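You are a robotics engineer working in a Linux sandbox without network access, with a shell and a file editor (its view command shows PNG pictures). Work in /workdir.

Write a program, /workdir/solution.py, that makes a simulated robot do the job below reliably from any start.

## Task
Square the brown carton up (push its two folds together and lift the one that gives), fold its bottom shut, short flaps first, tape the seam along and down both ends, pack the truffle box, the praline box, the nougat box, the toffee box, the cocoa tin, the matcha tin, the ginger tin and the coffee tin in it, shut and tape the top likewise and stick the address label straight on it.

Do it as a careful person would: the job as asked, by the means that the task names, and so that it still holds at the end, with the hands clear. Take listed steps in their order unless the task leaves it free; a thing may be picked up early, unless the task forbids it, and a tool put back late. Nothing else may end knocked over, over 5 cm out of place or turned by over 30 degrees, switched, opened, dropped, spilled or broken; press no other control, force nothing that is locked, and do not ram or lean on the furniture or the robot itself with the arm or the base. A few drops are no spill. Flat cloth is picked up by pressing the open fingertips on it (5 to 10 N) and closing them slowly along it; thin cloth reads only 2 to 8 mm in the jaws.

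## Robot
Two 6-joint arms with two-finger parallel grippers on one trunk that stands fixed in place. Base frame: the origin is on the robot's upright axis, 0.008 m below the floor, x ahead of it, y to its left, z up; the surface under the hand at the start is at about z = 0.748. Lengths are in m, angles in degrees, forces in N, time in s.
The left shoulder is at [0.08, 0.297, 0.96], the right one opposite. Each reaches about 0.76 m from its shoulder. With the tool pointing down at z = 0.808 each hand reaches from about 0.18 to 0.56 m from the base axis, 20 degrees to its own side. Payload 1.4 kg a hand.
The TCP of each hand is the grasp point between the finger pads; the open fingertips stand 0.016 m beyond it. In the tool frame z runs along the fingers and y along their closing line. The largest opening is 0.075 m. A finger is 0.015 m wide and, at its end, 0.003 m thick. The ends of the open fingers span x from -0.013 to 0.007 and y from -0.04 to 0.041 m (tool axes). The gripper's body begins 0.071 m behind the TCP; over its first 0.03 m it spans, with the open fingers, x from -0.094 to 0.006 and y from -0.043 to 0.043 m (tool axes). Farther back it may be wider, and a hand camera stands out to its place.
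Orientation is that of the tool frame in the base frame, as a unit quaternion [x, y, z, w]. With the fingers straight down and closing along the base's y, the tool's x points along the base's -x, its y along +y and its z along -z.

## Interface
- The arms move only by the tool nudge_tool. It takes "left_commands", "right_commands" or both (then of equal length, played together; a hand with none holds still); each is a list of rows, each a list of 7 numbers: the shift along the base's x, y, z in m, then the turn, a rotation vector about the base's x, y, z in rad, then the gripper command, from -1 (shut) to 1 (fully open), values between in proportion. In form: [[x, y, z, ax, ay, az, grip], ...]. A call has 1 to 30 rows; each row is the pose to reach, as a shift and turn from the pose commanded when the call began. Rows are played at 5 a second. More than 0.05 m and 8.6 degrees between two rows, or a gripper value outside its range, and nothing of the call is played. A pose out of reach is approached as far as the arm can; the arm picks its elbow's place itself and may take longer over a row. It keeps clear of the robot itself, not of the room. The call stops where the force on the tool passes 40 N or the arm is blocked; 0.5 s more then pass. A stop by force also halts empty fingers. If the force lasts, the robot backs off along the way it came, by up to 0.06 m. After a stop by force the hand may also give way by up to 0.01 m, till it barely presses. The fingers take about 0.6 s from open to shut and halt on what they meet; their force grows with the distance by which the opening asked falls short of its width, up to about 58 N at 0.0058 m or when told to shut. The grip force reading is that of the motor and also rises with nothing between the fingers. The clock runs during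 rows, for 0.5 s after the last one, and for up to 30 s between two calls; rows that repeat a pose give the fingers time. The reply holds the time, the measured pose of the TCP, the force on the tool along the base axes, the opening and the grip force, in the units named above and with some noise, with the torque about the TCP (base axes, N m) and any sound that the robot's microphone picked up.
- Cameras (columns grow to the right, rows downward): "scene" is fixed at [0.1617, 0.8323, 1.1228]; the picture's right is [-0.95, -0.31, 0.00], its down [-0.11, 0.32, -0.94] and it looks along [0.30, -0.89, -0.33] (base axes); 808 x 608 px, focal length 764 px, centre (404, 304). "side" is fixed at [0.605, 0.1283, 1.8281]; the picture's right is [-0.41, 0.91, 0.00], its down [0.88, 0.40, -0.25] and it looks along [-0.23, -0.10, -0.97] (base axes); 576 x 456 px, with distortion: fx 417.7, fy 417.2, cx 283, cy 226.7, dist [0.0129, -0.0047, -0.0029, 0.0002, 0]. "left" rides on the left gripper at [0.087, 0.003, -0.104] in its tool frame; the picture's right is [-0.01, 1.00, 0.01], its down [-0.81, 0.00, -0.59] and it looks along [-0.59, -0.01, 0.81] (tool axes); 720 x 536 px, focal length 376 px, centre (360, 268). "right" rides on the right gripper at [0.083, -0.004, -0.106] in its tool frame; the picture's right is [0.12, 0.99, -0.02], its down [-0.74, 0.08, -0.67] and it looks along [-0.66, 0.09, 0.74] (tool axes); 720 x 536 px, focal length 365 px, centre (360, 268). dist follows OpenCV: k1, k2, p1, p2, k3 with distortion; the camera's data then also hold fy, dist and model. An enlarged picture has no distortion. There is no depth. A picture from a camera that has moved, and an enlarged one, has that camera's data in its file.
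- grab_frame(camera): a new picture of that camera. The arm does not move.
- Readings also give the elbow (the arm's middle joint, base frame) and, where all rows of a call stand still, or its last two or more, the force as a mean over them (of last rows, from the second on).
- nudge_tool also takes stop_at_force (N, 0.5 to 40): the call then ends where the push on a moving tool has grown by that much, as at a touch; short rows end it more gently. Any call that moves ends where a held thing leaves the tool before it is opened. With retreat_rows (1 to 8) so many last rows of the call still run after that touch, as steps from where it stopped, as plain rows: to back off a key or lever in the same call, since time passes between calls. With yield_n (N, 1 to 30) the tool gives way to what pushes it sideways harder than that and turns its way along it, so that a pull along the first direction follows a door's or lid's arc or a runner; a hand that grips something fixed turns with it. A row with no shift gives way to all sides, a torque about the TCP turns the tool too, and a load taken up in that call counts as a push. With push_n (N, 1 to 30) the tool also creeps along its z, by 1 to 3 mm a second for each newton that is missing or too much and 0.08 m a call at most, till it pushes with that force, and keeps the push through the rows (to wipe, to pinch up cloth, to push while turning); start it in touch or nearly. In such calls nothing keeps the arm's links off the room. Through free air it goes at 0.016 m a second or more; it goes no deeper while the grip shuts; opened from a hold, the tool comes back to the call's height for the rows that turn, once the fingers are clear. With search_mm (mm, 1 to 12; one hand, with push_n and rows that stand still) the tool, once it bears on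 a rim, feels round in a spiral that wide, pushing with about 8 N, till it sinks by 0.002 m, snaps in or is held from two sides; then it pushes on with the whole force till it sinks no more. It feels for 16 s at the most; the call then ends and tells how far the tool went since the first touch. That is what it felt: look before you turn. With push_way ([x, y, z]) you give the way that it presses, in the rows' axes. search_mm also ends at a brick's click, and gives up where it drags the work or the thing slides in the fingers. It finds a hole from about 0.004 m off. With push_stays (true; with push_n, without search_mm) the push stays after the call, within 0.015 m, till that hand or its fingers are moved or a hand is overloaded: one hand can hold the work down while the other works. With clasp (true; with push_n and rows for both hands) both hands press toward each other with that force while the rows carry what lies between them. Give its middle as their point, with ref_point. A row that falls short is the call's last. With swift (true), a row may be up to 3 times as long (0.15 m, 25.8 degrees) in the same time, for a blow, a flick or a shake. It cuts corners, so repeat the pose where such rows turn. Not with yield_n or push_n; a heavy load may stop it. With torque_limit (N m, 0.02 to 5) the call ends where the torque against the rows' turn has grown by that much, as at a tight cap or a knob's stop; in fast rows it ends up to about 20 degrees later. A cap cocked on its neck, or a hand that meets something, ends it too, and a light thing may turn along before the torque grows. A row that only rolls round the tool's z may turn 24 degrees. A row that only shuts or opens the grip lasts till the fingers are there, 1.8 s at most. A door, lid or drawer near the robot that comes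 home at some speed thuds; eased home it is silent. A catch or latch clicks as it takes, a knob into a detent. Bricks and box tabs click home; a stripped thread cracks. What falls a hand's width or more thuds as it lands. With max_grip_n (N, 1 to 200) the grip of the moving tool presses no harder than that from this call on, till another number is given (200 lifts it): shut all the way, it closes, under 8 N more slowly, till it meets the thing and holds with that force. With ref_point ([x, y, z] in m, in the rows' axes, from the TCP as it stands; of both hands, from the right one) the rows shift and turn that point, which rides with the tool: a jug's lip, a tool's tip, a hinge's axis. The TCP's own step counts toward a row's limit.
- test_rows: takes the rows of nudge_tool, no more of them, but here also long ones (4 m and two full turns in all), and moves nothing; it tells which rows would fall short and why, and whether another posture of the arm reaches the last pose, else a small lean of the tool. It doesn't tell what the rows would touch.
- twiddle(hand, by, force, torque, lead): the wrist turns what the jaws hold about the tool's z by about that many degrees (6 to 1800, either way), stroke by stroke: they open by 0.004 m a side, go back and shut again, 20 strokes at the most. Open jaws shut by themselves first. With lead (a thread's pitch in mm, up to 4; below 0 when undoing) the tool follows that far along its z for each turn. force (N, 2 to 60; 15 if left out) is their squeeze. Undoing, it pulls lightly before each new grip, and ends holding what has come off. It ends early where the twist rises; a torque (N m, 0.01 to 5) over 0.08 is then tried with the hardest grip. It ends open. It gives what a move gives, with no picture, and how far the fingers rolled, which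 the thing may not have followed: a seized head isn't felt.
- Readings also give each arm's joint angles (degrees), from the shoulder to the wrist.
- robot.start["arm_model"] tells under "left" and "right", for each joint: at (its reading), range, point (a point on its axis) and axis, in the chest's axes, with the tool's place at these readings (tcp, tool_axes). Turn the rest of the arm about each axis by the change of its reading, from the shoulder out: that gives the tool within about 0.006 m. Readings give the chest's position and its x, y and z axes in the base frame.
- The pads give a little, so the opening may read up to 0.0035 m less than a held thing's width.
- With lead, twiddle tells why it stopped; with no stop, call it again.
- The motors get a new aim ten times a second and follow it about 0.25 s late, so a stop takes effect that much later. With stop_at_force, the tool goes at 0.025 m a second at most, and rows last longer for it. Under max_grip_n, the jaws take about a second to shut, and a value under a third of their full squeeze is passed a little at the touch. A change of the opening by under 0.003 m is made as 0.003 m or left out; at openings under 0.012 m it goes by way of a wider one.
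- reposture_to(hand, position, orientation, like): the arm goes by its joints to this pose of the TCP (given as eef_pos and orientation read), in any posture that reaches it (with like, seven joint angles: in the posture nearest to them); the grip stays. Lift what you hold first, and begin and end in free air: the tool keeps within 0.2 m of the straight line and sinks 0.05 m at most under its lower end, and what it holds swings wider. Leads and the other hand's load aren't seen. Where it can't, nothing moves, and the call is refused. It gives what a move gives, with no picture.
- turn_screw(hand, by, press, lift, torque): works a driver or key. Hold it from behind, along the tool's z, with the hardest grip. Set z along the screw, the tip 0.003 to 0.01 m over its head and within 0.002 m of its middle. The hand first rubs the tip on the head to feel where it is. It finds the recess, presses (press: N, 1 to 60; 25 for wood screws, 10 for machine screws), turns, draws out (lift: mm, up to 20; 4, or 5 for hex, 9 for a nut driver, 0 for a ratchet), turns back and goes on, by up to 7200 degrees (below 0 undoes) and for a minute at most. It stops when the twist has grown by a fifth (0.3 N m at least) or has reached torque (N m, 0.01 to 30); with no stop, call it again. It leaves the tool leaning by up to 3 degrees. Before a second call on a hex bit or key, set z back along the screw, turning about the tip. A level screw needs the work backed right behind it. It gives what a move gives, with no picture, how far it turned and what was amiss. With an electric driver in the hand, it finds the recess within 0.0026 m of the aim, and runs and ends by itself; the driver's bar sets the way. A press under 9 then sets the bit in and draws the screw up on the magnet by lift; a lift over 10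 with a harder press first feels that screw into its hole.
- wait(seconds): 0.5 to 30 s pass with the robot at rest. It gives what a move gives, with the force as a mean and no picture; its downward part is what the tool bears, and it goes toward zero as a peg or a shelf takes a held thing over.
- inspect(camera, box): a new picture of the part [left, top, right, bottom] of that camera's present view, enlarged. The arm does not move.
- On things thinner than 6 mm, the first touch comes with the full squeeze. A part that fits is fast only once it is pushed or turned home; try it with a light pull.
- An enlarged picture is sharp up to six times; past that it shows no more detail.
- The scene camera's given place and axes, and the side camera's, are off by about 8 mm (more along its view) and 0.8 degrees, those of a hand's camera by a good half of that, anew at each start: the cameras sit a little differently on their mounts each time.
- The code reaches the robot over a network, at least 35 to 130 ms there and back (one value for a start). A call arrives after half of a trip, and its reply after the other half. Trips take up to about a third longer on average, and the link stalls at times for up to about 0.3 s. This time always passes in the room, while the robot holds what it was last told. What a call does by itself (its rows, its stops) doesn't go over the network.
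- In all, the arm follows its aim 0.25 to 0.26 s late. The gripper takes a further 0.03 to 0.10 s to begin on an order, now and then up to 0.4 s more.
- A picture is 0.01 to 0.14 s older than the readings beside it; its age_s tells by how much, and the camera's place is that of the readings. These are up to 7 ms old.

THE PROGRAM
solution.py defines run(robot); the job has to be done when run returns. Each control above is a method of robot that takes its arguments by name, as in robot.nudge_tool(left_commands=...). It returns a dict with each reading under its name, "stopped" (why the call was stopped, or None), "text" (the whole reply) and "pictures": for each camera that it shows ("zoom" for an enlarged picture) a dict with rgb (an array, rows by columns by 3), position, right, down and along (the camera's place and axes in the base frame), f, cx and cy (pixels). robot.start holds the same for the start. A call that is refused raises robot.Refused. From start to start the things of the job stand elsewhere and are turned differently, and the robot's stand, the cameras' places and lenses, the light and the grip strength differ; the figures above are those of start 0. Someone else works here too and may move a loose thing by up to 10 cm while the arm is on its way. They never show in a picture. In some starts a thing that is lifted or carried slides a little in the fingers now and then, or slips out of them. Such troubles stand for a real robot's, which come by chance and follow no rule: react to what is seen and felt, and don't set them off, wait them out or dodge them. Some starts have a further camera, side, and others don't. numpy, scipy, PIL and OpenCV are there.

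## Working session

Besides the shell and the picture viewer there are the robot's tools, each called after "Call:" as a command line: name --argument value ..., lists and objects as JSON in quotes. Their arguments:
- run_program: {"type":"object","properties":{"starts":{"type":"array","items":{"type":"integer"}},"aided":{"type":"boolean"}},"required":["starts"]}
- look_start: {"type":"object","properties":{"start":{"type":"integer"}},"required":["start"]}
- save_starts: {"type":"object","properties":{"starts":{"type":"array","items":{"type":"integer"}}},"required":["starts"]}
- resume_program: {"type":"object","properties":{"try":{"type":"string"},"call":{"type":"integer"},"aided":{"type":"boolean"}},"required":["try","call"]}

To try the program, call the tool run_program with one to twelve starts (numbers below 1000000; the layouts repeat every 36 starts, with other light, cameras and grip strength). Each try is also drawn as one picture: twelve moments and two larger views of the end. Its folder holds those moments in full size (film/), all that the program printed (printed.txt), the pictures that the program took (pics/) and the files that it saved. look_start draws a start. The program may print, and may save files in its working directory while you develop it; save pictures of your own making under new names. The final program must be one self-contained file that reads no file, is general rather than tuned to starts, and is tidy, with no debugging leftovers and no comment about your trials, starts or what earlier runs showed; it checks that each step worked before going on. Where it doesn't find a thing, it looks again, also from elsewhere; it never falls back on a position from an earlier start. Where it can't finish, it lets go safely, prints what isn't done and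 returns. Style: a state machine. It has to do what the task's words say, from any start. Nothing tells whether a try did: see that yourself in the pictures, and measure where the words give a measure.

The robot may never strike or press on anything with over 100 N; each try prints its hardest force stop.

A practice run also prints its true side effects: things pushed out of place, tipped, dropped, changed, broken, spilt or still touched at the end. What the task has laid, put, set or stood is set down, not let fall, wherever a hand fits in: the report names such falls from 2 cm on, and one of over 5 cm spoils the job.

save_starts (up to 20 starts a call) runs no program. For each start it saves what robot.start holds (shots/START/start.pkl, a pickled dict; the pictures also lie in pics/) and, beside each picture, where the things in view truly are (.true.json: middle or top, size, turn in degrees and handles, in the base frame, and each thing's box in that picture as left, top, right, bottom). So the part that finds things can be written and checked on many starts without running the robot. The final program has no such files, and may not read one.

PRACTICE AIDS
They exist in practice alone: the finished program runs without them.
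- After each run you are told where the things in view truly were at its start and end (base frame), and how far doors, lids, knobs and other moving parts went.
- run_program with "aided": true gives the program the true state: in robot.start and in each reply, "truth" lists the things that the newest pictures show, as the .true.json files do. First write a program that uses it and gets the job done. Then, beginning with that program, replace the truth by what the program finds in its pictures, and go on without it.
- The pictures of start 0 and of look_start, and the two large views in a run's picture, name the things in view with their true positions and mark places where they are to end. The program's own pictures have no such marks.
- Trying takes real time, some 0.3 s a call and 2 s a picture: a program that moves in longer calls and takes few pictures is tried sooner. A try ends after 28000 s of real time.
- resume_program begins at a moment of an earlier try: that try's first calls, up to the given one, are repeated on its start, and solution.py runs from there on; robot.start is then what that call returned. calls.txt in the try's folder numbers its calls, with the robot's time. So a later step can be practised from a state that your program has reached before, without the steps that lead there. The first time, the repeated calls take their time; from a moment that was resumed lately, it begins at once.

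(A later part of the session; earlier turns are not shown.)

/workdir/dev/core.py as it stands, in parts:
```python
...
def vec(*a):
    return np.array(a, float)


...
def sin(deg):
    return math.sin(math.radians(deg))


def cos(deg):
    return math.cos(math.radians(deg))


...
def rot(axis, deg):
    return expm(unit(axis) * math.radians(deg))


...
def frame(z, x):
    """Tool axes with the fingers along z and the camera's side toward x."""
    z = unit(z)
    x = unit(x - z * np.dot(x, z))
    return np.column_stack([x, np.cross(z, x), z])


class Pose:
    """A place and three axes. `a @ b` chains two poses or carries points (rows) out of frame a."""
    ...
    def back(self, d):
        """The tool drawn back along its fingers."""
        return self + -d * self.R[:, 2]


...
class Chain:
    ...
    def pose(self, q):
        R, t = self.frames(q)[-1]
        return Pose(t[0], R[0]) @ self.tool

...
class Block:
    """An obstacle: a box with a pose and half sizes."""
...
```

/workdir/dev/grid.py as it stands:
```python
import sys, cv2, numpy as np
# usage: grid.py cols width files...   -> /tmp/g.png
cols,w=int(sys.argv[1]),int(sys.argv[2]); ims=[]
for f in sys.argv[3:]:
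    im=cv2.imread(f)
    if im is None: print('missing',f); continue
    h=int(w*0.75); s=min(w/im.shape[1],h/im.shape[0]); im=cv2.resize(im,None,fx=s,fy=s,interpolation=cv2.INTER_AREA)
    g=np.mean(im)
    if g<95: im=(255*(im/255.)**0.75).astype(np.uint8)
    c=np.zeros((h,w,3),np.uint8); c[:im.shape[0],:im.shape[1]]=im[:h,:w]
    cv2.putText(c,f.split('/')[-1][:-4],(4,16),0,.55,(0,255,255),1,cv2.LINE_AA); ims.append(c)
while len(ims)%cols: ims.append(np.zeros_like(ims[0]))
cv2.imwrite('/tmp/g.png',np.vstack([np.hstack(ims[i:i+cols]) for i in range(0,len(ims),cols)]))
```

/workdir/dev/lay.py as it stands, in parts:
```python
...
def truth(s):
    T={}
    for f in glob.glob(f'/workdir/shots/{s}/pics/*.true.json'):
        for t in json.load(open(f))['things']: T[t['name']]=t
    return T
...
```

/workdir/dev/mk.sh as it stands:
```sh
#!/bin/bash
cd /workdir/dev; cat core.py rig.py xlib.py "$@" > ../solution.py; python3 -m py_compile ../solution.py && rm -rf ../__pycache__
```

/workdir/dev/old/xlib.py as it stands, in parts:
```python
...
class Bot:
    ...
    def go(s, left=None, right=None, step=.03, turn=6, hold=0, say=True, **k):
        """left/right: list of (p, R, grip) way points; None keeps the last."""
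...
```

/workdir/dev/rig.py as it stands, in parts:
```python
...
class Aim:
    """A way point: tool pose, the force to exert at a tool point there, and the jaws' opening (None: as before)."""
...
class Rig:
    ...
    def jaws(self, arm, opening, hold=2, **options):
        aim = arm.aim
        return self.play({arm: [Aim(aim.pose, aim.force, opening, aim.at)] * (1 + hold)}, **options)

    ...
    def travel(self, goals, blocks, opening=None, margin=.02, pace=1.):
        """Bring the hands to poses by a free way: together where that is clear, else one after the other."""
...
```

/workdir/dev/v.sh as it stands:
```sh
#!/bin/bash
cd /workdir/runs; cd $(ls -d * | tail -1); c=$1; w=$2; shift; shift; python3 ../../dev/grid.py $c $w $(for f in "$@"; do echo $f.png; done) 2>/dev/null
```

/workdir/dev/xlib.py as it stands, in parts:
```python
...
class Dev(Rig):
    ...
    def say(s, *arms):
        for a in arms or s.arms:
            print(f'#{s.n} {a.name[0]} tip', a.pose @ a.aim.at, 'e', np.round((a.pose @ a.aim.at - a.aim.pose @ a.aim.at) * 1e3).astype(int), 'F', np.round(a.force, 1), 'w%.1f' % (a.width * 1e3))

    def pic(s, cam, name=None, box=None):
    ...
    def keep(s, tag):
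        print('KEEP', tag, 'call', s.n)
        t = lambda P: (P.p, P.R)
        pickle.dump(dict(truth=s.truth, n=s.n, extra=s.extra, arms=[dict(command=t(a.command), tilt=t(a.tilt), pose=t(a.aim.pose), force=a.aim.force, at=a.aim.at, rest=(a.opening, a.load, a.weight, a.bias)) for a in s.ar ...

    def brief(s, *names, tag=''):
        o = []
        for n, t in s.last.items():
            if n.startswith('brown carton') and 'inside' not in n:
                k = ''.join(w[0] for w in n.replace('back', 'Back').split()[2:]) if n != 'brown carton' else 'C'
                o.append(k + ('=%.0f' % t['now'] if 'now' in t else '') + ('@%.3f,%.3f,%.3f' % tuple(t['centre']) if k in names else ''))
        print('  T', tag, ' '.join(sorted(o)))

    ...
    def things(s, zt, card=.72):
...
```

```bash
cd /workdir/dev; cat ../runs/010_start0/calls.txt | sed -n 34,42p | cut -c1-100; cat >> xlib.py <<'E'


def start0(b):
    from json import load
    for t in load(open('/workdir/shots/0/pics/000_side.true.json'))['things']: b.truth.setdefault(t['name'], t)
    b.truth.setdefault('red tape gun', dict(centre=[.36, -.37, .777], yaw=-8, tilt=0))


def pinch(hinge, d, e, g, r=.055):
    """Pinch a flap: d from its free edge to the hinge, e along the hinge (the way the tool slants)."""
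    return Pose(hinge - d * r, frame(cos(g) * d + sin(g) * e, -e))
E
cat > e3.py <<'E'

def run(robot):
    b=Dev(robot,n=38); L,R=b.arms; zt=.748; start0(b)
    b.go({L:L.pose+vec(0,.03,.10),R:R.pose+vec(0,-.08,.04)},hold=1)
    b.pic('scene'); b.brief('C','lw','rw','Bw')
    c=(b.c('left wall')+b.c('right wall'))/2; Bw=b.c('back wall')
    H=vec(Bw[0]-.0505,c[1]-.01,Bw[2])
    P=lambda H,psi: pinch(H,rot(Y,psi)@X,-Y,30)
    low=P(H,35)+vec(-.004,0,-.022)
    b.travel({L:low.back(.06)},b.things(zt)+[Block(Pose(c),(.13,.18,.048))],opening=.06)
    b.go({L:low},speed=.06); b.pic('scene','a')
    b.go({L:[Aim(P(H,35),opening=.02)]},speed=.04); b.jaws(L,0); b.say(L)
    b.pic('scene','b'); b.brief('C','Bw')
    b.keep('pinched')
    for i,(x,h,psi) in enumerate(((.37,.16,50),(.42,.21,70),(.45,.235,85),(.49,.215,88),(.52,.195,88),(.53,.181,88))):
        b.go({L:P(vec(x,H[1],zt+h),psi)},speed=.06,spin=20,hold=2); b.say(L)
        b.pic('scene',f'c{i}'); b.brief('C','Bw')
    b.keep('stood')
    b.jaws(L,.03); b.go({L:L.pose.back(.05)},speed=.05,hold=2)
    b.pic('scene','d'); b.brief('C','Bw')
    b.keep('free')
E
./mk.sh e3.py
```

```text
34 40.1 s nudge_tool
35 40.2 s grab_frame
36 41.7 s nudge_tool
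37 41.8 s grab_frame
38 46.5 s nudge_tool
39 46.7 s grab_frame
40 51.4 s nudge_tool
41 51.5 s grab_frame
42 56.8 s nudge_tool
```

Call:
resume_program --try "010_start0" --call 38 --aided true

```text
start 0: the program crashed; ended at 64 s after 12 calls; force stops 0; side effects: order carton back bottom is still touched; picture: runs/022_start0/film.png
truly, at the start (base frame, m): brown carton middle [0.387, 0.045, 0.749], turned -89.0 degrees; truffle box middle [0.423, 0.257, 0.766], turned -152.0 degrees; brown carton inside top [0.343, 0.044, 0.831], turned -89.0 degrees; praline box middle [0.328, 0.382, 0.766], turned 79.0 degrees; nougat box middle [0.602, 0.26, 0.766], turned 83.0 degrees; toffee box middle [0.51, 0.197, 0.766], turned -107.0 degrees; cocoa tin middle [0.322, 0.272, 0.766], turned 84.0 degrees; matcha tin middle [0.476, 0.336, 0.766], turned -6.0 degrees; ginger tin middle [0.392, 0.38, 0.766], turned 173.0 degrees; coffee tin middle [0.311, 0.206, 0.766], turned 79.0 degrees; address label middle [0.366, -0.559, 0.823], turned -68.0 degrees; brown carton back bottom flap middle [0.3, -0.117, 0.759], turned to 0.0 degrees (shut 90.0, open 0.0); brown carton front bottom flap middle [0.296, 0.043, 0.749], turned to 0.0 degrees (shut 90.0, open 0.0); brown carton left bottom flap middle [0.299, 0.078, 0.756], turned to 0.0 degrees (shut 90.0, open 0.0); brown carton back wall middle [0.391, -0.115, 0.759], turned to 178.0 degrees (shut 90.0, open 0.0); brown carton left wall middle [0.387, 0.08, 0.756], turned to 2.0 degrees (shut 90.0, open 0.0)
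truly, at the end (base frame, m): brown carton middle [0.383, 0.041, 0.859], turned -91.0 degrees; truffle box middle [0.423, 0.257, 0.766], turned -152.0 degrees; brown carton inside top [0.427, 0.039, 0.941], turned -91.0 degrees; praline box middle [0.328, 0.382, 0.766], turned 79.0 degrees; nougat box middle [0.602, 0.26, 0.766], turned 83.0 degrees; toffee box middle [0.51, 0.197, 0.766], turned -107.0 degrees; cocoa tin middle [0.322, 0.272, 0.766], turned 84.0 degrees; matcha tin middle [0.476, 0.336, 0.766], turned -6.0 degrees; ginger tin middle [0.392, 0.38, 0.766], turned 173.0 degrees; coffee tin middle [0.311, 0.206, 0.766], turned 79.0 degrees; address label middle [0.366, -0.559, 0.823], turned -68.0 degrees; brown carton back bottom flap middle [0.407, -0.102, 0.981], turned to -11.2 degrees (shut 90.0, open 0.0); brown carton right bottom flap middle [0.365, -0.147, 0.95], turned to -0.0 degrees (shut 90.0, open 0.0); brown carton front bottom flap middle [0.333, 0.04, 0.936], turned to -0.0 degrees (shut 90.0, open 0.0); brown carton back wall middle [0.449, -0.101, 0.901], turned to 151.1 degrees (shut 90.0, open 0.0); brown carton right wall middle [0.413, -0.146, 0.877], turned to 28.9 degrees (shut 90.0, open 0.0)
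truly, parts that move: brown carton back bottom flap turns from 90 (shut) to 0 (open) degrees: 0 at the start, -16.8 to 0 on the way, -11.2 at the end; brown carton front bottom flap turns from 90 (shut) to 0 (open) degrees: 0 at the start, 0 to 0 on the way, -0 at the end; brown carton left bottom flap turns from 90 (shut) to 0 (open) degrees: 0 at the start, 0 to 0 on the way, 0 at the end; brown carton back wall turns from 90 (shut) to 0 (open) degrees: 178 at the start, 88 to 178 on the way, 151.1 at the end; brown carton left wall turns from 90 (shut) to 0 (open) degrees: 2 at the start, 2 to 92.1 on the way, 32.8 at the end; brown carton right wall turns from 90 (shut) to 0 (open) degrees: 90.5 at the start, 28.9 to 92 on the way, 28.9 at the end; brown carton left top flap turns from 90 (shut) to 0 (open) degrees: 0 at the start, 0 to 0 on the way, 0 at the end; brown carton right bottom flap turns from 90 (shut) to 0 (open) degrees: -0 at the start, -0 to -0 on the way, -0 at the end
  T  Bw=147@0.391,-0.095,0.840 C@0.389,0.040,0.749 lbf=0 ltf=0 lw=33@0.388,0.089,0.796 rw=33@0.392,-0.144,0.793
#45 l tip [ 0.3078 -0.0533  0.8652] e [ 2 -5  1] F [-0.  -0.1 -0.7] w2.5
  T  Bbf=-17 Bw=167@0.399,-0.098,0.821 C@0.387,0.058,0.785 fbf=-0 lbf=0 rbf=0
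KEEP pinched call 46
#47 l tip [ 0.3437 -0.052   0.936 ] e [ 1 -4 -5] F [-0.2  0.5 -2.1] w2.5
  T  Bbf=-14 Bw=161@0.418,-0.098,0.865 C@0.387,0.054,0.823 fbf=-0 lbf=0 rbf=0
#49 l tip [ 0.4053 -0.053   0.9985] e [ 0 -5  0] F [-3.6  3.1 -2.9] w2.5
  T  Bbf=-11 Bw=151@0.449,-0.101,0.901 C@0.383,0.041,0.859 fbf=-0 rbf=-0 rw=29
Traceback (most recent call last):
  File "solution.py", line 591, in run
    b.go({L:P(vec(x,H[1],zt+h),psi)},speed=.06,spin=20,hold=2); b.say(L)
    ~~~~^^^^^^^^^^^^^^^^^^^^^^^^^^^^^^^^^^^^^^^^^^^^^^^^^^^^^^
  File "solution.py", line 416, in go
    return self.play({arm: row + row[-1:] * hold for arm, row in rows.items()}, **options)
           ~~~~~~~~~^^^^^^^^^^^^^^^^^^^^^^^^^^^^^^^^^^^^^^^^^^^^^^^^^^^^^^^^^^^^^^^^^^^^^^
  File "solution.py", line 380, in play
    raise Trouble(f'the {arm.name} hand does not reach {np.round(aim.pose.p, 3)}')
<run_path>.Trouble: the left hand does not reach [ 0.445 -0.038  1.038]
```

```bash
cd /workdir/dev; ./v.sh 3 400 a b c0 c1 c2 c3 c4 c5 d
```

```text
missing c2.png
missing c3.png
missing c4.png
missing c5.png
missing d.png
```

View /tmp/g.png

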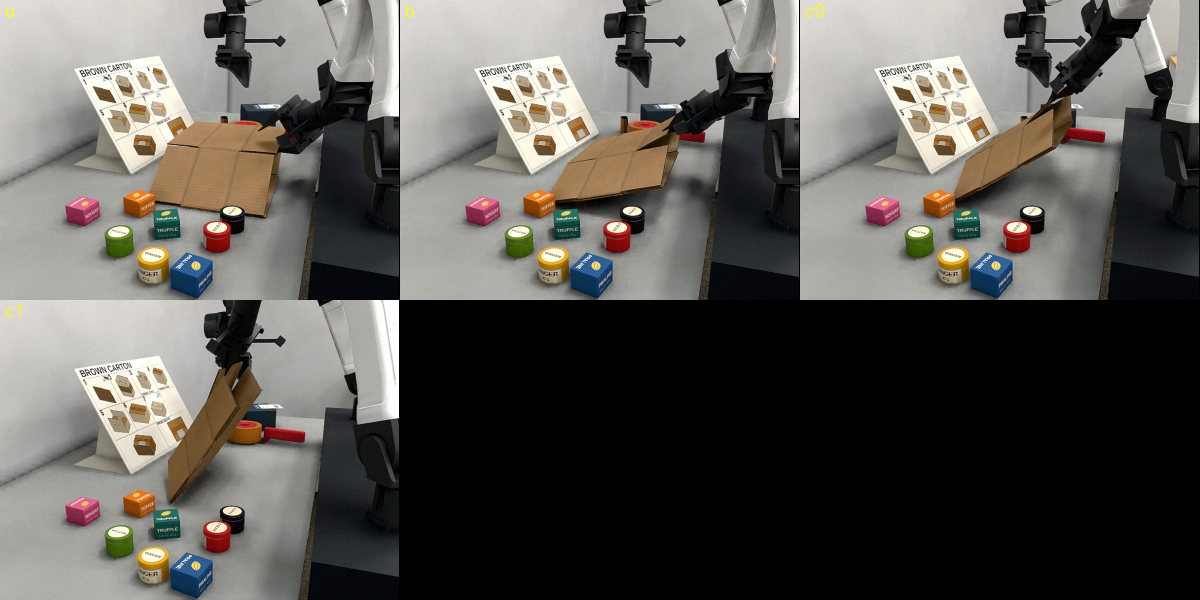

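```bash
cd /workdir; ls dev; wc -l dev/*.py
```

```text
core.py
e1.py
e2.py
e3.py
grid.py
hull.py
lay.py
mk.sh
old
q
rig.py
t1.py
t2.py
t3.py
v.sh
xlib.py
  285 dev/core.py
   30 dev/e1.py
   25 dev/e2.py
   21 dev/e3.py
   13 dev/grid.py
   12 dev/hull.py
   25 dev/lay.py
  200 dev/rig.py
   27 dev/t1.py
   35 dev/t2.py
    2 dev/t3.py
   90 dev/xlib.py
  765 total
```

```bash
cd /workdir/dev; cat core.py rig.py
```

```text
import math
import numpy as np
import cv2
from scipy.spatial.transform import Rotation

X, Y, Z = np.eye(3)


# ---------------------------------------------------------------- geometry

def vec(*a):
    return np.array(a, float)


def norm(v):
    return float(np.linalg.norm(v))


def unit(v):
    return np.asarray(v, float) / norm(v)


def sin(deg):
    return math.sin(math.radians(deg))


def cos(deg):
    return math.cos(math.radians(deg))


def heading(deg):
    return vec(cos(deg), sin(deg), 0)


def bearing(v):
    return math.degrees(math.atan2(v[1], v[0]))


def wrap(deg, period=360):
    return (deg + period / 2) % period - period / 2


def expm(w):
    return cv2.Rodrigues(np.asarray(w, float))[0]


def rot(axis, deg):
    return expm(unit(axis) * math.radians(deg))


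def rotvec(R):
    return Rotation.from_matrix(R).as_rotvec()


def angle(A, B):
    return math.degrees(norm(rotvec(A @ B.T)))


def frame(z, x):
    """Tool axes with the fingers along z and the camera's side toward x."""
    z = unit(z)
    x = unit(x - z * np.dot(x, z))
    return np.column_stack([x, np.cross(z, x), z])


class Pose:
    """A place and three axes. `a @ b` chains two poses or carries points (rows) out of frame a."""

    def __init__(self, p=(0, 0, 0), R=np.eye(3)):
        self.p, self.R = np.array(p, float), np.array(R, float)

    def __matmul__(self, other):
        if isinstance(other, Pose):
            return Pose(self.p + self.R @ other.p, self.R @ other.R)
        return np.asarray(other, float) @ self.R.T + self.p

    def __add__(self, shift):
        return Pose(self.p + shift, self.R)

    def inv(self):
        return Pose(-self.R.T @ self.p, self.R.T)

    def toward(self, other, s):
        return Pose(self.p + (other.p - self.p) * s, expm(rotvec(other.R @ self.R.T) * s) @ self.R)

    def back(self, d):
        """The tool drawn back along its fingers."""
        return self + -d * self.R[:, 2]


def flat(p, yaw):
    return Pose(p, rot(Z, yaw))


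# ---------------------------------------------------------------- kinematics

TIP = vec(-.003, 0, .016)
STIFFNESS = vec(80, 80, 80, 10, 10, 10)


def tip_at(point, R, tip=TIP):
    return Pose(point - R @ tip, R)


def hand_balls(opening):
    """Balls (x, y, z, radius) that fill the gripper, in tool axes."""
    balls = []
    for z, xs, out, r in ((.011, (-.008, .002), .002, .005), (0, (-.009, .001), .003, .007),
                          (-.018, (-.022, -.002), .005, .010), (-.038, (-.048, -.026, -.005), .008, .013),
                          (-.058, (-.082, -.055, -.03, -.007), .011, .014)):
        balls += [(x, s * (opening / 2 + out), z, r) for x in xs for s in (1, -1)]
    balls += [(x, y, -.086, .023) for x in (-.075, -.044, -.013) for y in (-.024, .024)]
    balls += [(-.044, 0, -.125, .04), (-.044, 0, -.166, .042), (.095, 0, -.118, .019)]
    balls += [(x, 0, -.125, .009) for x in (.01, .03, .05, .07)]
    return np.array(balls)


class Chain:
    """One arm: base yaw, three pitch joints, wrist yaw and roll."""
    USED = [0, 1, 3, 4, 5, 6]
    LEVEL = np.radians([0, 0, 90, 0, 90, 0])

    def __init__(self, model, chest):
        used = self.USED
        self.limits = np.radians(model['range'])[used]
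        self.zero = np.radians(model['at'])[used]
        self.points = chest @ np.array(model['point'])[used]
        self.axes = np.array([unit(chest.R @ model['axis'][i]) for i in used])
        self.tool = chest @ Pose(model['tcp'], Rotation.from_matrix(np.array(model['tool_axes']).T).as_matrix())
        self.tool, self.points, self.axes = self.joints(self.LEVEL)
        self.zero = self.LEVEL
        base, shoulder, elbow, pitch, yaw, roll = self.points
        self.base, self.shoulder = base, shoulder
        self.upper, self.fore, self.neck = norm(elbow - shoulder), norm(pitch - elbow), yaw[0] - pitch[0]
        self.bend = math.atan2(pitch[2] - elbow[2], pitch[0] - elbow[0])
        centre = vec(yaw[0], roll[1], roll[2])
        self.wrist = self.tool.inv() @ centre
        self.sign = np.sign([self.axes[0, 2], 1, 1, 1, self.axes[4, 2], self.axes[5, 0]])
        links = [(1, shoulder + (elbow - shoulder) * s, .048) for s in (0, .25, .5, .75, 1)]
        links += [(2, pitch - X * d, .04) for d in (0, .05, .1, .15, .2)]
        links += [(3, centre + Z * .055, .04), (3, (pitch + centre) / 2 + Z * .035, .036)]
        self.link, self.link_ball = [k[0] for k in links], np.array([[*k[1], k[2]] for k in links])

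    def frames(self, Q):
        """Turn and shift of each link for rows of joint angles."""
        R, t, out = np.eye(3)[None], np.zeros((1, 3)), []
        for axis, point, a in zip(self.axes, self.points, (np.atleast_2d(Q) - self.zero).T):
            K = np.cross(np.eye(3), axis)
            step = np.eye(3) + np.sin(a)[:, None, None] * K + (1 - np.cos(a))[:, None, None] * (K @ K)
            t = t + (R @ (point - step @ point)[..., None])[..., 0]
            R = R @ step
            out.append((R, t))
        return out

    def joints(self, q):
        links = [Pose(t[0], R[0]) for R, t in self.frames(q)]
        return (links[-1] @ self.tool, np.array([k @ p for k, p in zip(links, self.points)]),
                np.array([k.R @ a for k, a in zip(links, self.axes)]))

    def pose(self, q):
        R, t = self.frames(q)[-1]
        return Pose(t[0], R[0]) @ self.tool

    def balls(self, Q, hand):
        """Centres (rows, balls, 3) and radii of the arm's balls, then of the given ones of the hand."""
        links = self.frames(Q)
        arm = np.stack([links[i][0] @ b[:3] + links[i][1] for i, b in zip(self.link, self.link_ball)], 1)
        R, t = links[-1]
        tool = (self.tool @ hand[:, :3]) @ R.transpose(0, 2, 1) + t[:, None]
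        return np.concatenate([arm, tool], 1), np.r_[self.link_ball[:, 3], hand[:, 3]]

    def solve(self, pose):
        """Joint angles for a pose and their margin to the limits in degrees (below 0: out of reach)."""
        R, w = pose.R, pose @ self.wrist - self.base
        turn = math.atan2(w[1], w[0])
        c, s = math.cos(turn), math.sin(turn)
        yaw = math.asin(min(1, max(-1, c * R[1, 2] - s * R[0, 2])))
        pitch = math.atan2(-R[2, 2], c * R[0, 2] + s * R[1, 2])
        roll = math.atan2(c * R[1, 0] - s * R[0, 0], c * R[1, 1] - s * R[0, 1])
        if pitch < -math.pi / 2:
            pitch += 2 * math.pi
        a = math.hypot(w[0], w[1]) - (self.shoulder[0] - self.base[0]) - self.neck * math.cos(pitch)
        b = w[2] - (self.shoulder[2] - self.base[2]) + self.neck * math.sin(pitch)
        d = math.hypot(a, b)
        elbow = math.acos(min(1, max(-1, (d * d - self.upper ** 2 - self.fore ** 2) / (2 * self.upper * self.fore))))
        lift = math.atan2(a, b) - math.atan2(self.fore * math.sin(elbow), self.upper + self.fore * math.cos(elbow))
        elbow += self.bend - math.pi / 2
        q = self.LEVEL + self.sign * vec(turn, lift, elbow, pitch - lift - elbow, yaw, roll)
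        margin = math.degrees(np.minimum(q - self.limits[:, 0], self.limits[:, 1] - q).min())
        return q, min(margin, (self.upper + self.fore - d) * 1000)

    def loaded(self, pose, forces):
        """The command that holds the soft arm at a pose while it exerts (force, point) pairs."""
        q = self.solve(pose)[0]
        _, points, axes = self.joints(q)
        torque = sum(np.sum(axes * np.cross(at - points, force), 1) for force, at in forces)
        return self.pose(q + torque / STIFFNESS)


# ---------------------------------------------------------------- room and paths

class Block:
    """An obstacle: a box with a pose and half sizes."""

    def __init__(self, pose, half):
        self.pose, self.half = pose, np.array(half, float)

    def distance(self, points):
        d = np.abs((points - self.pose.p) @ self.pose.R) - self.half
        return np.sqrt((np.maximum(d, 0) ** 2).sum(-1)) + np.minimum(d.max(-1), 0)


ROBOT = [Block(Pose((.02, 0, .62)), (.125, .45, .27)), Block(Pose((-.03, 0, 1.2)), (.04, .04, .5))]


def gap_between(a, b):
    """Least gap between two sets of balls, row by row."""
    d = np.linalg.norm(a[0][:, :, None] - b[0][:, None], axis=-1) - a[1][:, None] - b[1]
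    return d.min((1, 2))


class Space:
    """The room as one arm has it, with its hand's balls and the other arm's."""

    def __init__(self, chain, hand, blocks, other=None):
        self.chain, self.hand, self.blocks, self.other = chain, hand, ROBOT + list(blocks), other
        self.slack = np.r_[np.full(len(chain.link), .008), np.clip(np.linalg.norm(hand[:, :3], axis=1) * .05, 0, .008)]

    def gaps(self, Q):
        centres, radii = self.chain.balls(Q, self.hand)
        centres, radii = centres[:, 2:], (radii + self.slack)[2:]
        gap = np.min([(b.distance(centres) - radii).min(1) for b in self.blocks], 0)
        own = len(self.chain.link) - 2
        gap = np.minimum(gap, .02 + gap_between((centres[:, :3], radii[:3]), (centres[:, own:], radii[own:])))
        if self.other is not None:
            gap = np.minimum(gap, gap_between((centres, radii), self.other) - .01)
        return gap

    def route(self, q0, q1, margin=.02):
        """Joint way points from q0 to q1. Near its two ends the way may be as tight as they are."""
        ends = np.array([q0, q1])
        tight = np.minimum(self.gaps(ends) - .001, margin)

        def free(a, b):
            Q = np.linspace(a, b, int(np.abs(b - a).max() / .025) + 2)
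            away = np.abs(Q[:, None] - ends).max(2)
            return (self.gaps(Q) >= np.minimum((tight + np.maximum(away - .03, 0) * .03).min(1), margin)).all()

        if free(q0, q1):
            return [q0, q1]
        rng = np.random.default_rng(0)
        low = np.maximum(self.chain.limits[:, 0] + .1, ends.min(0) - .8)
        high = np.minimum(self.chain.limits[:, 1] - .1, ends.max(0) + .8)
        low[2] = max(low[2], .5)
        trees = [[(q0, None)], [(q1, None)]]
        for i in range(3000):
            tree, other = trees[i % 2], trees[1 - i % 2]
            aim = rng.uniform(low, high)
            near = min(tree, key=lambda node: norm(node[0] - aim))
            new = near[0] + (aim - near[0]) * min(1, rng.uniform(.15, .7) / norm(aim - near[0]))
            if not free(near[0], new):
                continue
            tree.append((new, near))
            meet = min(other, key=lambda node: norm(node[0] - new))
            if free(new, meet[0]):
                halves = [[], []]
                for half, node in ((halves[i % 2], tree[-1]), (halves[1 - i % 2], meet)):
                    while node:
                        half.append(node[0])
                        node = node[1]
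                return shortened(halves[0][::-1] + halves[1], free, rng)
        return None


def shortened(way, free, rng):
    for _ in range(60):
        if len(way) < 3:
            break
        i, j = sorted(rng.choice(len(way) - 1, 2, replace=False))
        a, b = (way[k] + (way[k + 1] - way[k]) * rng.uniform() for k in (i, j))
        if free(way[i], way[j + 1]):
            way = way[:i + 1] + way[j + 1:]
        elif free(a, b):
            way = way[:i + 1] + [a, b] + way[j + 1:]
    return way


# ---------------------------------------------------------------- moving the arms

class Trouble(Exception):
    """A step did not work."""


class Aim:
    """A way point: tool pose, the force to exert at a tool point there, and the jaws' opening (None: as before)."""

    def __init__(self, pose, force=(0, 0, 0), opening=None, at=TIP):
        self.pose, self.force, self.opening, self.at = pose, np.array(force, float), opening, at

    def toward(self, other, s):
        pose = self.pose.toward(other.pose, s)
        start, end = self.pose @ other.at, other.pose @ other.at
        return Aim(tip_at(start + (end - start) * s, pose.R, other.at), self.force + (other.force - self.force) * s,
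                   other.opening, other.at)


class Arm:
    FULL = .075

    def __init__(self, name, model, reading):
        self.name = name
        self.chain = Chain(model, Pose(reading['chest position']))
        self.tilt = Pose()
        self.load, self.weight = np.zeros((0, 4)), (0, TIP)
        self.bias = np.zeros(3)
        self.read(reading)
        self.opening = self.width
        self.restart()

    def read(self, reading):
        key = self.name + '_'
        self.read_pose = Pose(reading[key + 'eef_pos'], Rotation.from_quat(reading[key + 'orientation']).as_matrix())
        self.q = np.radians(reading[key + 'joint angles'])[Chain.USED]
        self.force = np.array(reading.get(key + 'mean force', reading[key + 'ft_force']))
        self.width = reading[key + 'gripper_width']

    def restart(self):
        """After a stop the arm is told to stay where it is."""
        self.command, self.aim, self.bias = self.read_pose, Aim(self.pose), np.zeros(3)

    @property
    def pose(self):
        return self.read_pose @ self.tilt

    def solve(self, pose):
        return self.chain.solve(pose @ self.tilt.inv())

    def reach(self, pose):
        return self.solve(pose)[1]

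    def hand(self, opening=None):
        balls = np.vstack([hand_balls(self.width if opening is None else opening), self.load])
        return np.column_stack([self.tilt @ balls[:, :3], balls[:, 3]])

    def balls(self, q=None):
        return self.chain.balls(self.q if q is None else q, self.hand())

    def row(self, aim):
        forces = [(aim.force, aim.pose @ aim.at), (Z * self.weight[0], aim.pose @ self.weight[1])]
        return self.chain.loaded((aim.pose + self.bias) @ self.tilt.inv(), forces)


class Rig:
    """Both arms and the cameras."""

    def __init__(self, robot, model):
        self.robot = robot
        self.left, self.right = self.arms = [Arm(name, model[name], robot.start) for name in ('left', 'right')]

    def other(self, arm):
        return self.right if arm is self.left else self.left

    def call(self, name, **arguments):
        try:
            reply = getattr(self.robot, name)(**arguments)
        except self.robot.Refused as refusal:
            raise Trouble(f'{name} was refused: {refusal}')
        if 'left_eef_pos' in reply:
            for arm in self.arms:
                arm.read(reply)
        return reply

    def play(self, rows, **options):
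        """Play rows of aims, equally many for each arm. Returns why it stopped early, or None."""
        lists = {}
        for arm, aims in rows.items():
            lists[arm], opening = [], arm.opening
            for aim in aims:
                if arm.reach(aim.pose) < -1:
                    raise Trouble(f'the {arm.name} hand does not reach {np.round(aim.pose.p, 3)}')
                opening = opening if aim.opening is None else aim.opening
                lists[arm].append((arm.row(aim), opening, aim))
        steps = [{arm: (arm.command, arm.opening, arm.aim) for arm in lists}]
        for row in zip(*lists.values()):
            last, row = steps[-1], dict(zip(lists, row))
            n = max(int(max(norm(row[a][0].p - last[a][0].p) / .048, angle(row[a][0].R, last[a][0].R) / 8.3)) for a in row)
            steps += [{a: (last[a][0].toward(row[a][0], (i + 1) / (n + 1)), *row[a][1:]) for a in row} for i in range(n + 1)]
        for i in range(1, len(steps), 30):
            part = steps[i:i + 30]
            commands = {arm.name + '_commands': [
                [*map(float, step[arm][0].p - arm.command.p), *map(float, rotvec(step[arm][0].R @ arm.command.R.T)),
                 float(np.clip(2 * step[arm][1] / Arm.FULL - 1, -1, 1))] for step in part] for arm in lists}
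            reply = self.call('nudge_tool', **commands, **options)
            stopped = reply['stopped'] or ('out of reach' if 'out of reach' in reply['text'] else None)
            for arm in lists:
                arm.command, arm.opening, arm.aim = part[-1][arm]
                if stopped:
                    arm.restart()
            if stopped:
                return stopped
        return None

    def go(self, ways, speed=.1, spin=30, hold=0, **options):
        """Move along straight lines through way points (poses or aims), the arms in step."""
        ways = {arm: [w if isinstance(w, Aim) else Aim(w) for w in (way if isinstance(way, list) else [way])]
                for arm, way in ways.items()}
        rows, last = {arm: [] for arm in ways}, {arm: arm.aim for arm in ways}
        for i in range(max(map(len, ways.values()))):
            aims = {arm: way[min(i, len(way) - 1)] for arm, way in ways.items()}
            seconds = max(max(norm(a.pose @ a.at - last[arm].pose @ a.at) / speed, angle(a.pose.R, last[arm].pose.R) / spin,
                              norm(a.force - last[arm].force) / 15) for arm, a in aims.items())
            n = max(1, math.ceil(seconds * 5 - .2))
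            for arm, aim in aims.items():
                rows[arm] += [last[arm].toward(aim, (j + 1) / n) for j in range(n)]
            last = aims
        return self.play({arm: row + row[-1:] * hold for arm, row in rows.items()}, **options)

    def jaws(self, arm, opening, hold=2, **options):
        aim = arm.aim
        return self.play({arm: [Aim(aim.pose, aim.force, opening, aim.at)] * (1 + hold)}, **options)

    def settle(self, *arms, tolerance=.0015, tries=3):
        """Make up for the joints' friction until the tools are where they are aimed."""
        for _ in range(tries):
            off = {arm: arm.aim.pose @ arm.aim.at - arm.pose @ arm.aim.at for arm in arms}
            late = [arm for arm in arms if norm(off[arm]) > tolerance]
            if not late:
                return
            for arm in late:
                arm.bias = np.clip(arm.bias + off[arm], -.015, .015)
            self.play({arm: [arm.aim] * 2 for arm in late})

    def space(self, arm, blocks, opening=None, other=True):
        opening = max(arm.width, opening or 0)
        return Space(arm.chain, arm.hand(opening), blocks, self.other(arm).balls() if other else None)

    def travel(self, goals, blocks, opening=None, margin=.02, pace=1.):
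        """Bring the hands to poses by a free way: together where that is clear, else one after the other."""
        ends = {}
        for arm, pose in goals.items():
            ends[arm], reach = arm.solve(pose)
            if reach < 0:
                raise Trouble(f'the {arm.name} hand does not reach {np.round(pose.p, 3)}')
        rows = None
        if len(goals) == 2:
            ways = {arm: self.space(arm, blocks, opening, False).route(arm.q, q, margin) for arm, q in ends.items()}
            if all(ways.values()):
                rows = {arm: joint_rows(arm.chain, way, pace) for arm, way in ways.items()}
                n = max(map(len, rows.values()))
                rows = {arm: np.array(r + r[-1:] * (n - len(r))) for arm, r in rows.items()}
                gaps = gap_between(*(arm.balls(r) for arm, r in rows.items()))
                if gaps.min() < min(.04, gaps[0] - .002, gaps[-1] - .002):
                    rows = None
        if rows:
            return self.follow(rows, opening)
        waiting = list(goals)
        while waiting:
            for arm in waiting:
                space = self.space(arm, blocks, opening)
                way = space.route(arm.q, ends[arm], margin) if len(waiting) == 1 or space.gaps(ends[arm])[0] > -.01 else None
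                if way:
                    break
            else:
                raise Trouble(f'no free way for the {arm.name} hand')
            self.follow({arm: joint_rows(arm.chain, way, pace)}, opening)
            waiting.remove(arm)

    def follow(self, rows, opening):
        for arm in rows:
            arm.bias = np.zeros(3)
        stopped = self.play({arm: [Aim(arm.chain.pose(q) @ arm.tilt, opening=opening) for q in r] for arm, r in rows.items()})
        if stopped:
            raise Trouble(f'an arm was stopped on its way: {stopped}')


def joint_rows(chain, way, pace):
    """Rows along joint way points, with a short rest at each sharp corner."""
    rows = []
    for i, (a, b) in enumerate(zip(way, way[1:])):
        if i and np.dot(unit(b - a + 1e-9), unit(a - way[i - 1] + 1e-9)) < .7:
            rows.append(a)
        poses = [chain.pose(q) for q in np.linspace(a, b, 5)]
        length = sum(max(norm(u.p - v.p) / .04, angle(u.R, v.R) / 8) for u, v in zip(poses, poses[1:]))
        rows += list(np.linspace(a, b, int(max(length, np.abs(b - a).max() / .15) / pace) + 2)[1:])
    return rows
```

```bash
cd /workdir/dev; cat xlib.py e3.py mk.sh v.sh q t3.py
```

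```text
import pickle, os, time
from PIL import Image
np.set_printoptions(precision=4, suppress=True, linewidth=170)
MODEL = pickle.load(open('/workdir/shots/0/start.pkl', 'rb'))['arm_model']
DOWN = frame(-Z, -X)


class Dev(Rig):
    def __init__(s, robot, keep=None, n=0):
        s.n = n; s.truth = {}; s.log = []; s.extra = {}
        super().__init__(robot, robot.start.get('arm_model') or MODEL)
        if keep:
            k = pickle.load(open('/workdir/runs/' + keep + '.pkl', 'rb'))
            s.n, s.truth, s.extra = k['n'], k['truth'], k['extra']
            for a, d in zip(s.arms, k['arms']):
                a.command, a.tilt = Pose(*d['command']), Pose(*d['tilt'])
                a.aim = Aim(Pose(*d['pose']), d['force'], None, d['at'])
                a.opening, a.load, a.weight, a.bias = d['rest']
        s.tr(robot.start)

    def tr(s, r):
        s.last = {t['name']: t for t in r.get('truth') or []}
        s.truth.update(s.last)

    def call(s, name, **k):
        s.n += 1
        r = super().call(name, **k); s.tr(r); s.reply = r
        if name == 'nudge_tool':
            extra = [l for l in r['text'].split('\n') if not (l.startswith(('left_', 'right_', 'chest', 'time')) or 'joints allow' in l)]
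            if extra or r['stopped']: print('  !!', s.n, r['stopped'], extra)
        return r

    def say(s, *arms):
        for a in arms or s.arms:
            print(f'#{s.n} {a.name[0]} tip', a.pose @ a.aim.at, 'e', np.round((a.pose @ a.aim.at - a.aim.pose @ a.aim.at) * 1e3).astype(int), 'F', np.round(a.force, 1), 'w%.1f' % (a.width * 1e3))

    def pic(s, cam, name=None, box=None):
        r = s.call('inspect', camera=cam, box=[int(b) for b in box]) if box is not None else s.call('grab_frame', camera=cam)
        c = dict(r['pictures']['zoom' if box is not None else cam])
        rec = {k: v for k, v in c.items() if k != 'rgb'}
        rec.update(cam=cam, n=s.n, name=name, truth=dict(s.last), arms=[dict(p=a.read_pose.p, R=a.read_pose.R, q=a.q, w=a.width, f=a.force) for a in s.arms])
        s.log.append(rec); pickle.dump(s.log, open('log.pkl', 'wb'))
        if name: Image.fromarray(c['rgb']).save(name + '.png')
        return c

    def zoom(s, cam, base, P, rad, name):
        Q = np.array([base[k] for k in ('right', 'down', 'along')]) @ (P - base['position'])
        u = Q[:2] / Q[2] * base['f'] + [base['cx'], base['cy']]; r = rad / Q[2] * base['f']
        H, W = base['rgb'].shape[:2]
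        return s.pic(cam, name, [max(0, u[0] - r * 1.3), max(0, u[1] - r), min(W, u[0] + r * 1.3), min(H, u[1] + r)])

    def keep(s, tag):
        print('KEEP', tag, 'call', s.n)
        t = lambda P: (P.p, P.R)
        pickle.dump(dict(truth=s.truth, n=s.n, extra=s.extra, arms=[dict(command=t(a.command), tilt=t(a.tilt), pose=t(a.aim.pose), force=a.aim.force, at=a.aim.at, rest=(a.opening, a.load, a.weight, a.bias)) for a in s.arms]), open(f'{tag}.pkl', 'wb'))

    def brief(s, *names, tag=''):
        o = []
        for n, t in s.last.items():
            if n.startswith('brown carton') and 'inside' not in n:
                k = ''.join(w[0] for w in n.replace('back', 'Back').split()[2:]) if n != 'brown carton' else 'C'
                o.append(k + ('=%.0f' % t['now'] if 'now' in t else '') + ('@%.3f,%.3f,%.3f' % tuple(t['centre']) if k in names else ''))
        print('  T', tag, ' '.join(sorted(o)))

    def c(s, n):
        return np.array(s.truth[n if n in s.truth else 'brown carton ' + n]['centre'])

    def things(s, zt, card=.72):
        B = [Block(Pose((.6, 0, zt - .05)), (.45, .8, .05)), Block(Pose((card + .12, -.1, zt + .12)), (.12, .3, .14))]
        for n, t in s.truth.items():
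            if n.endswith(('tin', 'box')): B.append(Block(flat(t['centre'], t['yaw']), (.023, .023, .019)))
            if n == 'red tape gun' and t['tilt'] < 10: B.append(Block(flat(t['centre'], t['yaw']), (.155, .065, .03)))
            if n == 'address label': B.append(Block(flat(np.array(t['centre']) - Z * .04, t['yaw']), (.07, .1, .04)))
        return B


def clasp_pose(c, n, d, w, g=30):
    return tip_at(c - n * w, frame(cos(g) * n + sin(g) * d, d), vec(-.013, 0, .016))


def start0(b):
    from json import load
    for t in load(open('/workdir/shots/0/pics/000_side.true.json'))['things']: b.truth.setdefault(t['name'], t)
    b.truth.setdefault('red tape gun', dict(centre=[.36, -.37, .777], yaw=-8, tilt=0))


def pinch(hinge, d, e, g, r=.055):
    """Pinch a flap: d from its free edge to the hinge, e along the hinge (the way the tool slants)."""
    return Pose(hinge - d * r, frame(cos(g) * d + sin(g) * e, -e))

def run(robot):
    b=Dev(robot,n=38); L,R=b.arms; zt=.748; start0(b)
    b.go({L:L.pose+vec(0,.03,.10),R:R.pose+vec(0,-.08,.04)},hold=1)
    b.pic('scene'); b.brief('C','lw','rw','Bw')
    c=(b.c('left wall')+b.c('right wall'))/2; Bw=b.c('back wall')
    H=vec(Bw[0]-.0505,c[1]-.01,Bw[2])
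    P=lambda H,psi: pinch(H,rot(Y,psi)@X,-Y,30)
    low=P(H,35)+vec(-.004,0,-.022)
    b.travel({L:low.back(.06)},b.things(zt)+[Block(Pose(c),(.13,.18,.048))],opening=.06)
    b.go({L:low},speed=.06); b.pic('scene','a')
    b.go({L:[Aim(P(H,35),opening=.02)]},speed=.04); b.jaws(L,0); b.say(L)
    b.pic('scene','b'); b.brief('C','Bw')
    b.keep('pinched')
    for i,(x,h,psi) in enumerate(((.37,.16,50),(.42,.21,70),(.45,.235,85),(.49,.215,88),(.52,.195,88),(.53,.181,88))):
        b.go({L:P(vec(x,H[1],zt+h),psi)},speed=.06,spin=20,hold=2); b.say(L)
        b.pic('scene',f'c{i}'); b.brief('C','Bw')
    b.keep('stood')
    b.jaws(L,.03); b.go({L:L.pose.back(.05)},speed=.05,hold=2)
    b.pic('scene','d'); b.brief('C','Bw')
    b.keep('free')
#!/bin/bash
cd /workdir/dev; cat core.py rig.py xlib.py "$@" > ../solution.py; python3 -m py_compile ../solution.py && rm -rf ../__pycache__
#!/bin/bash
cd /workdir/runs; cd $(ls -d * | tail -1); c=$1; w=$2; shift; shift; python3 ../../dev/grid.py $c $w $(for f in "$@"; do echo $f.png; done) 2>/dev/null
#!/bin/bash
cd /workdir/dev; python3 -
exec(open('core.py').read()+open('rig.py').read()+open('xlib.py').read())
ch={h:Chain(MODEL[h],Pose((0,0,.96))) for h in ('left','right')}
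```

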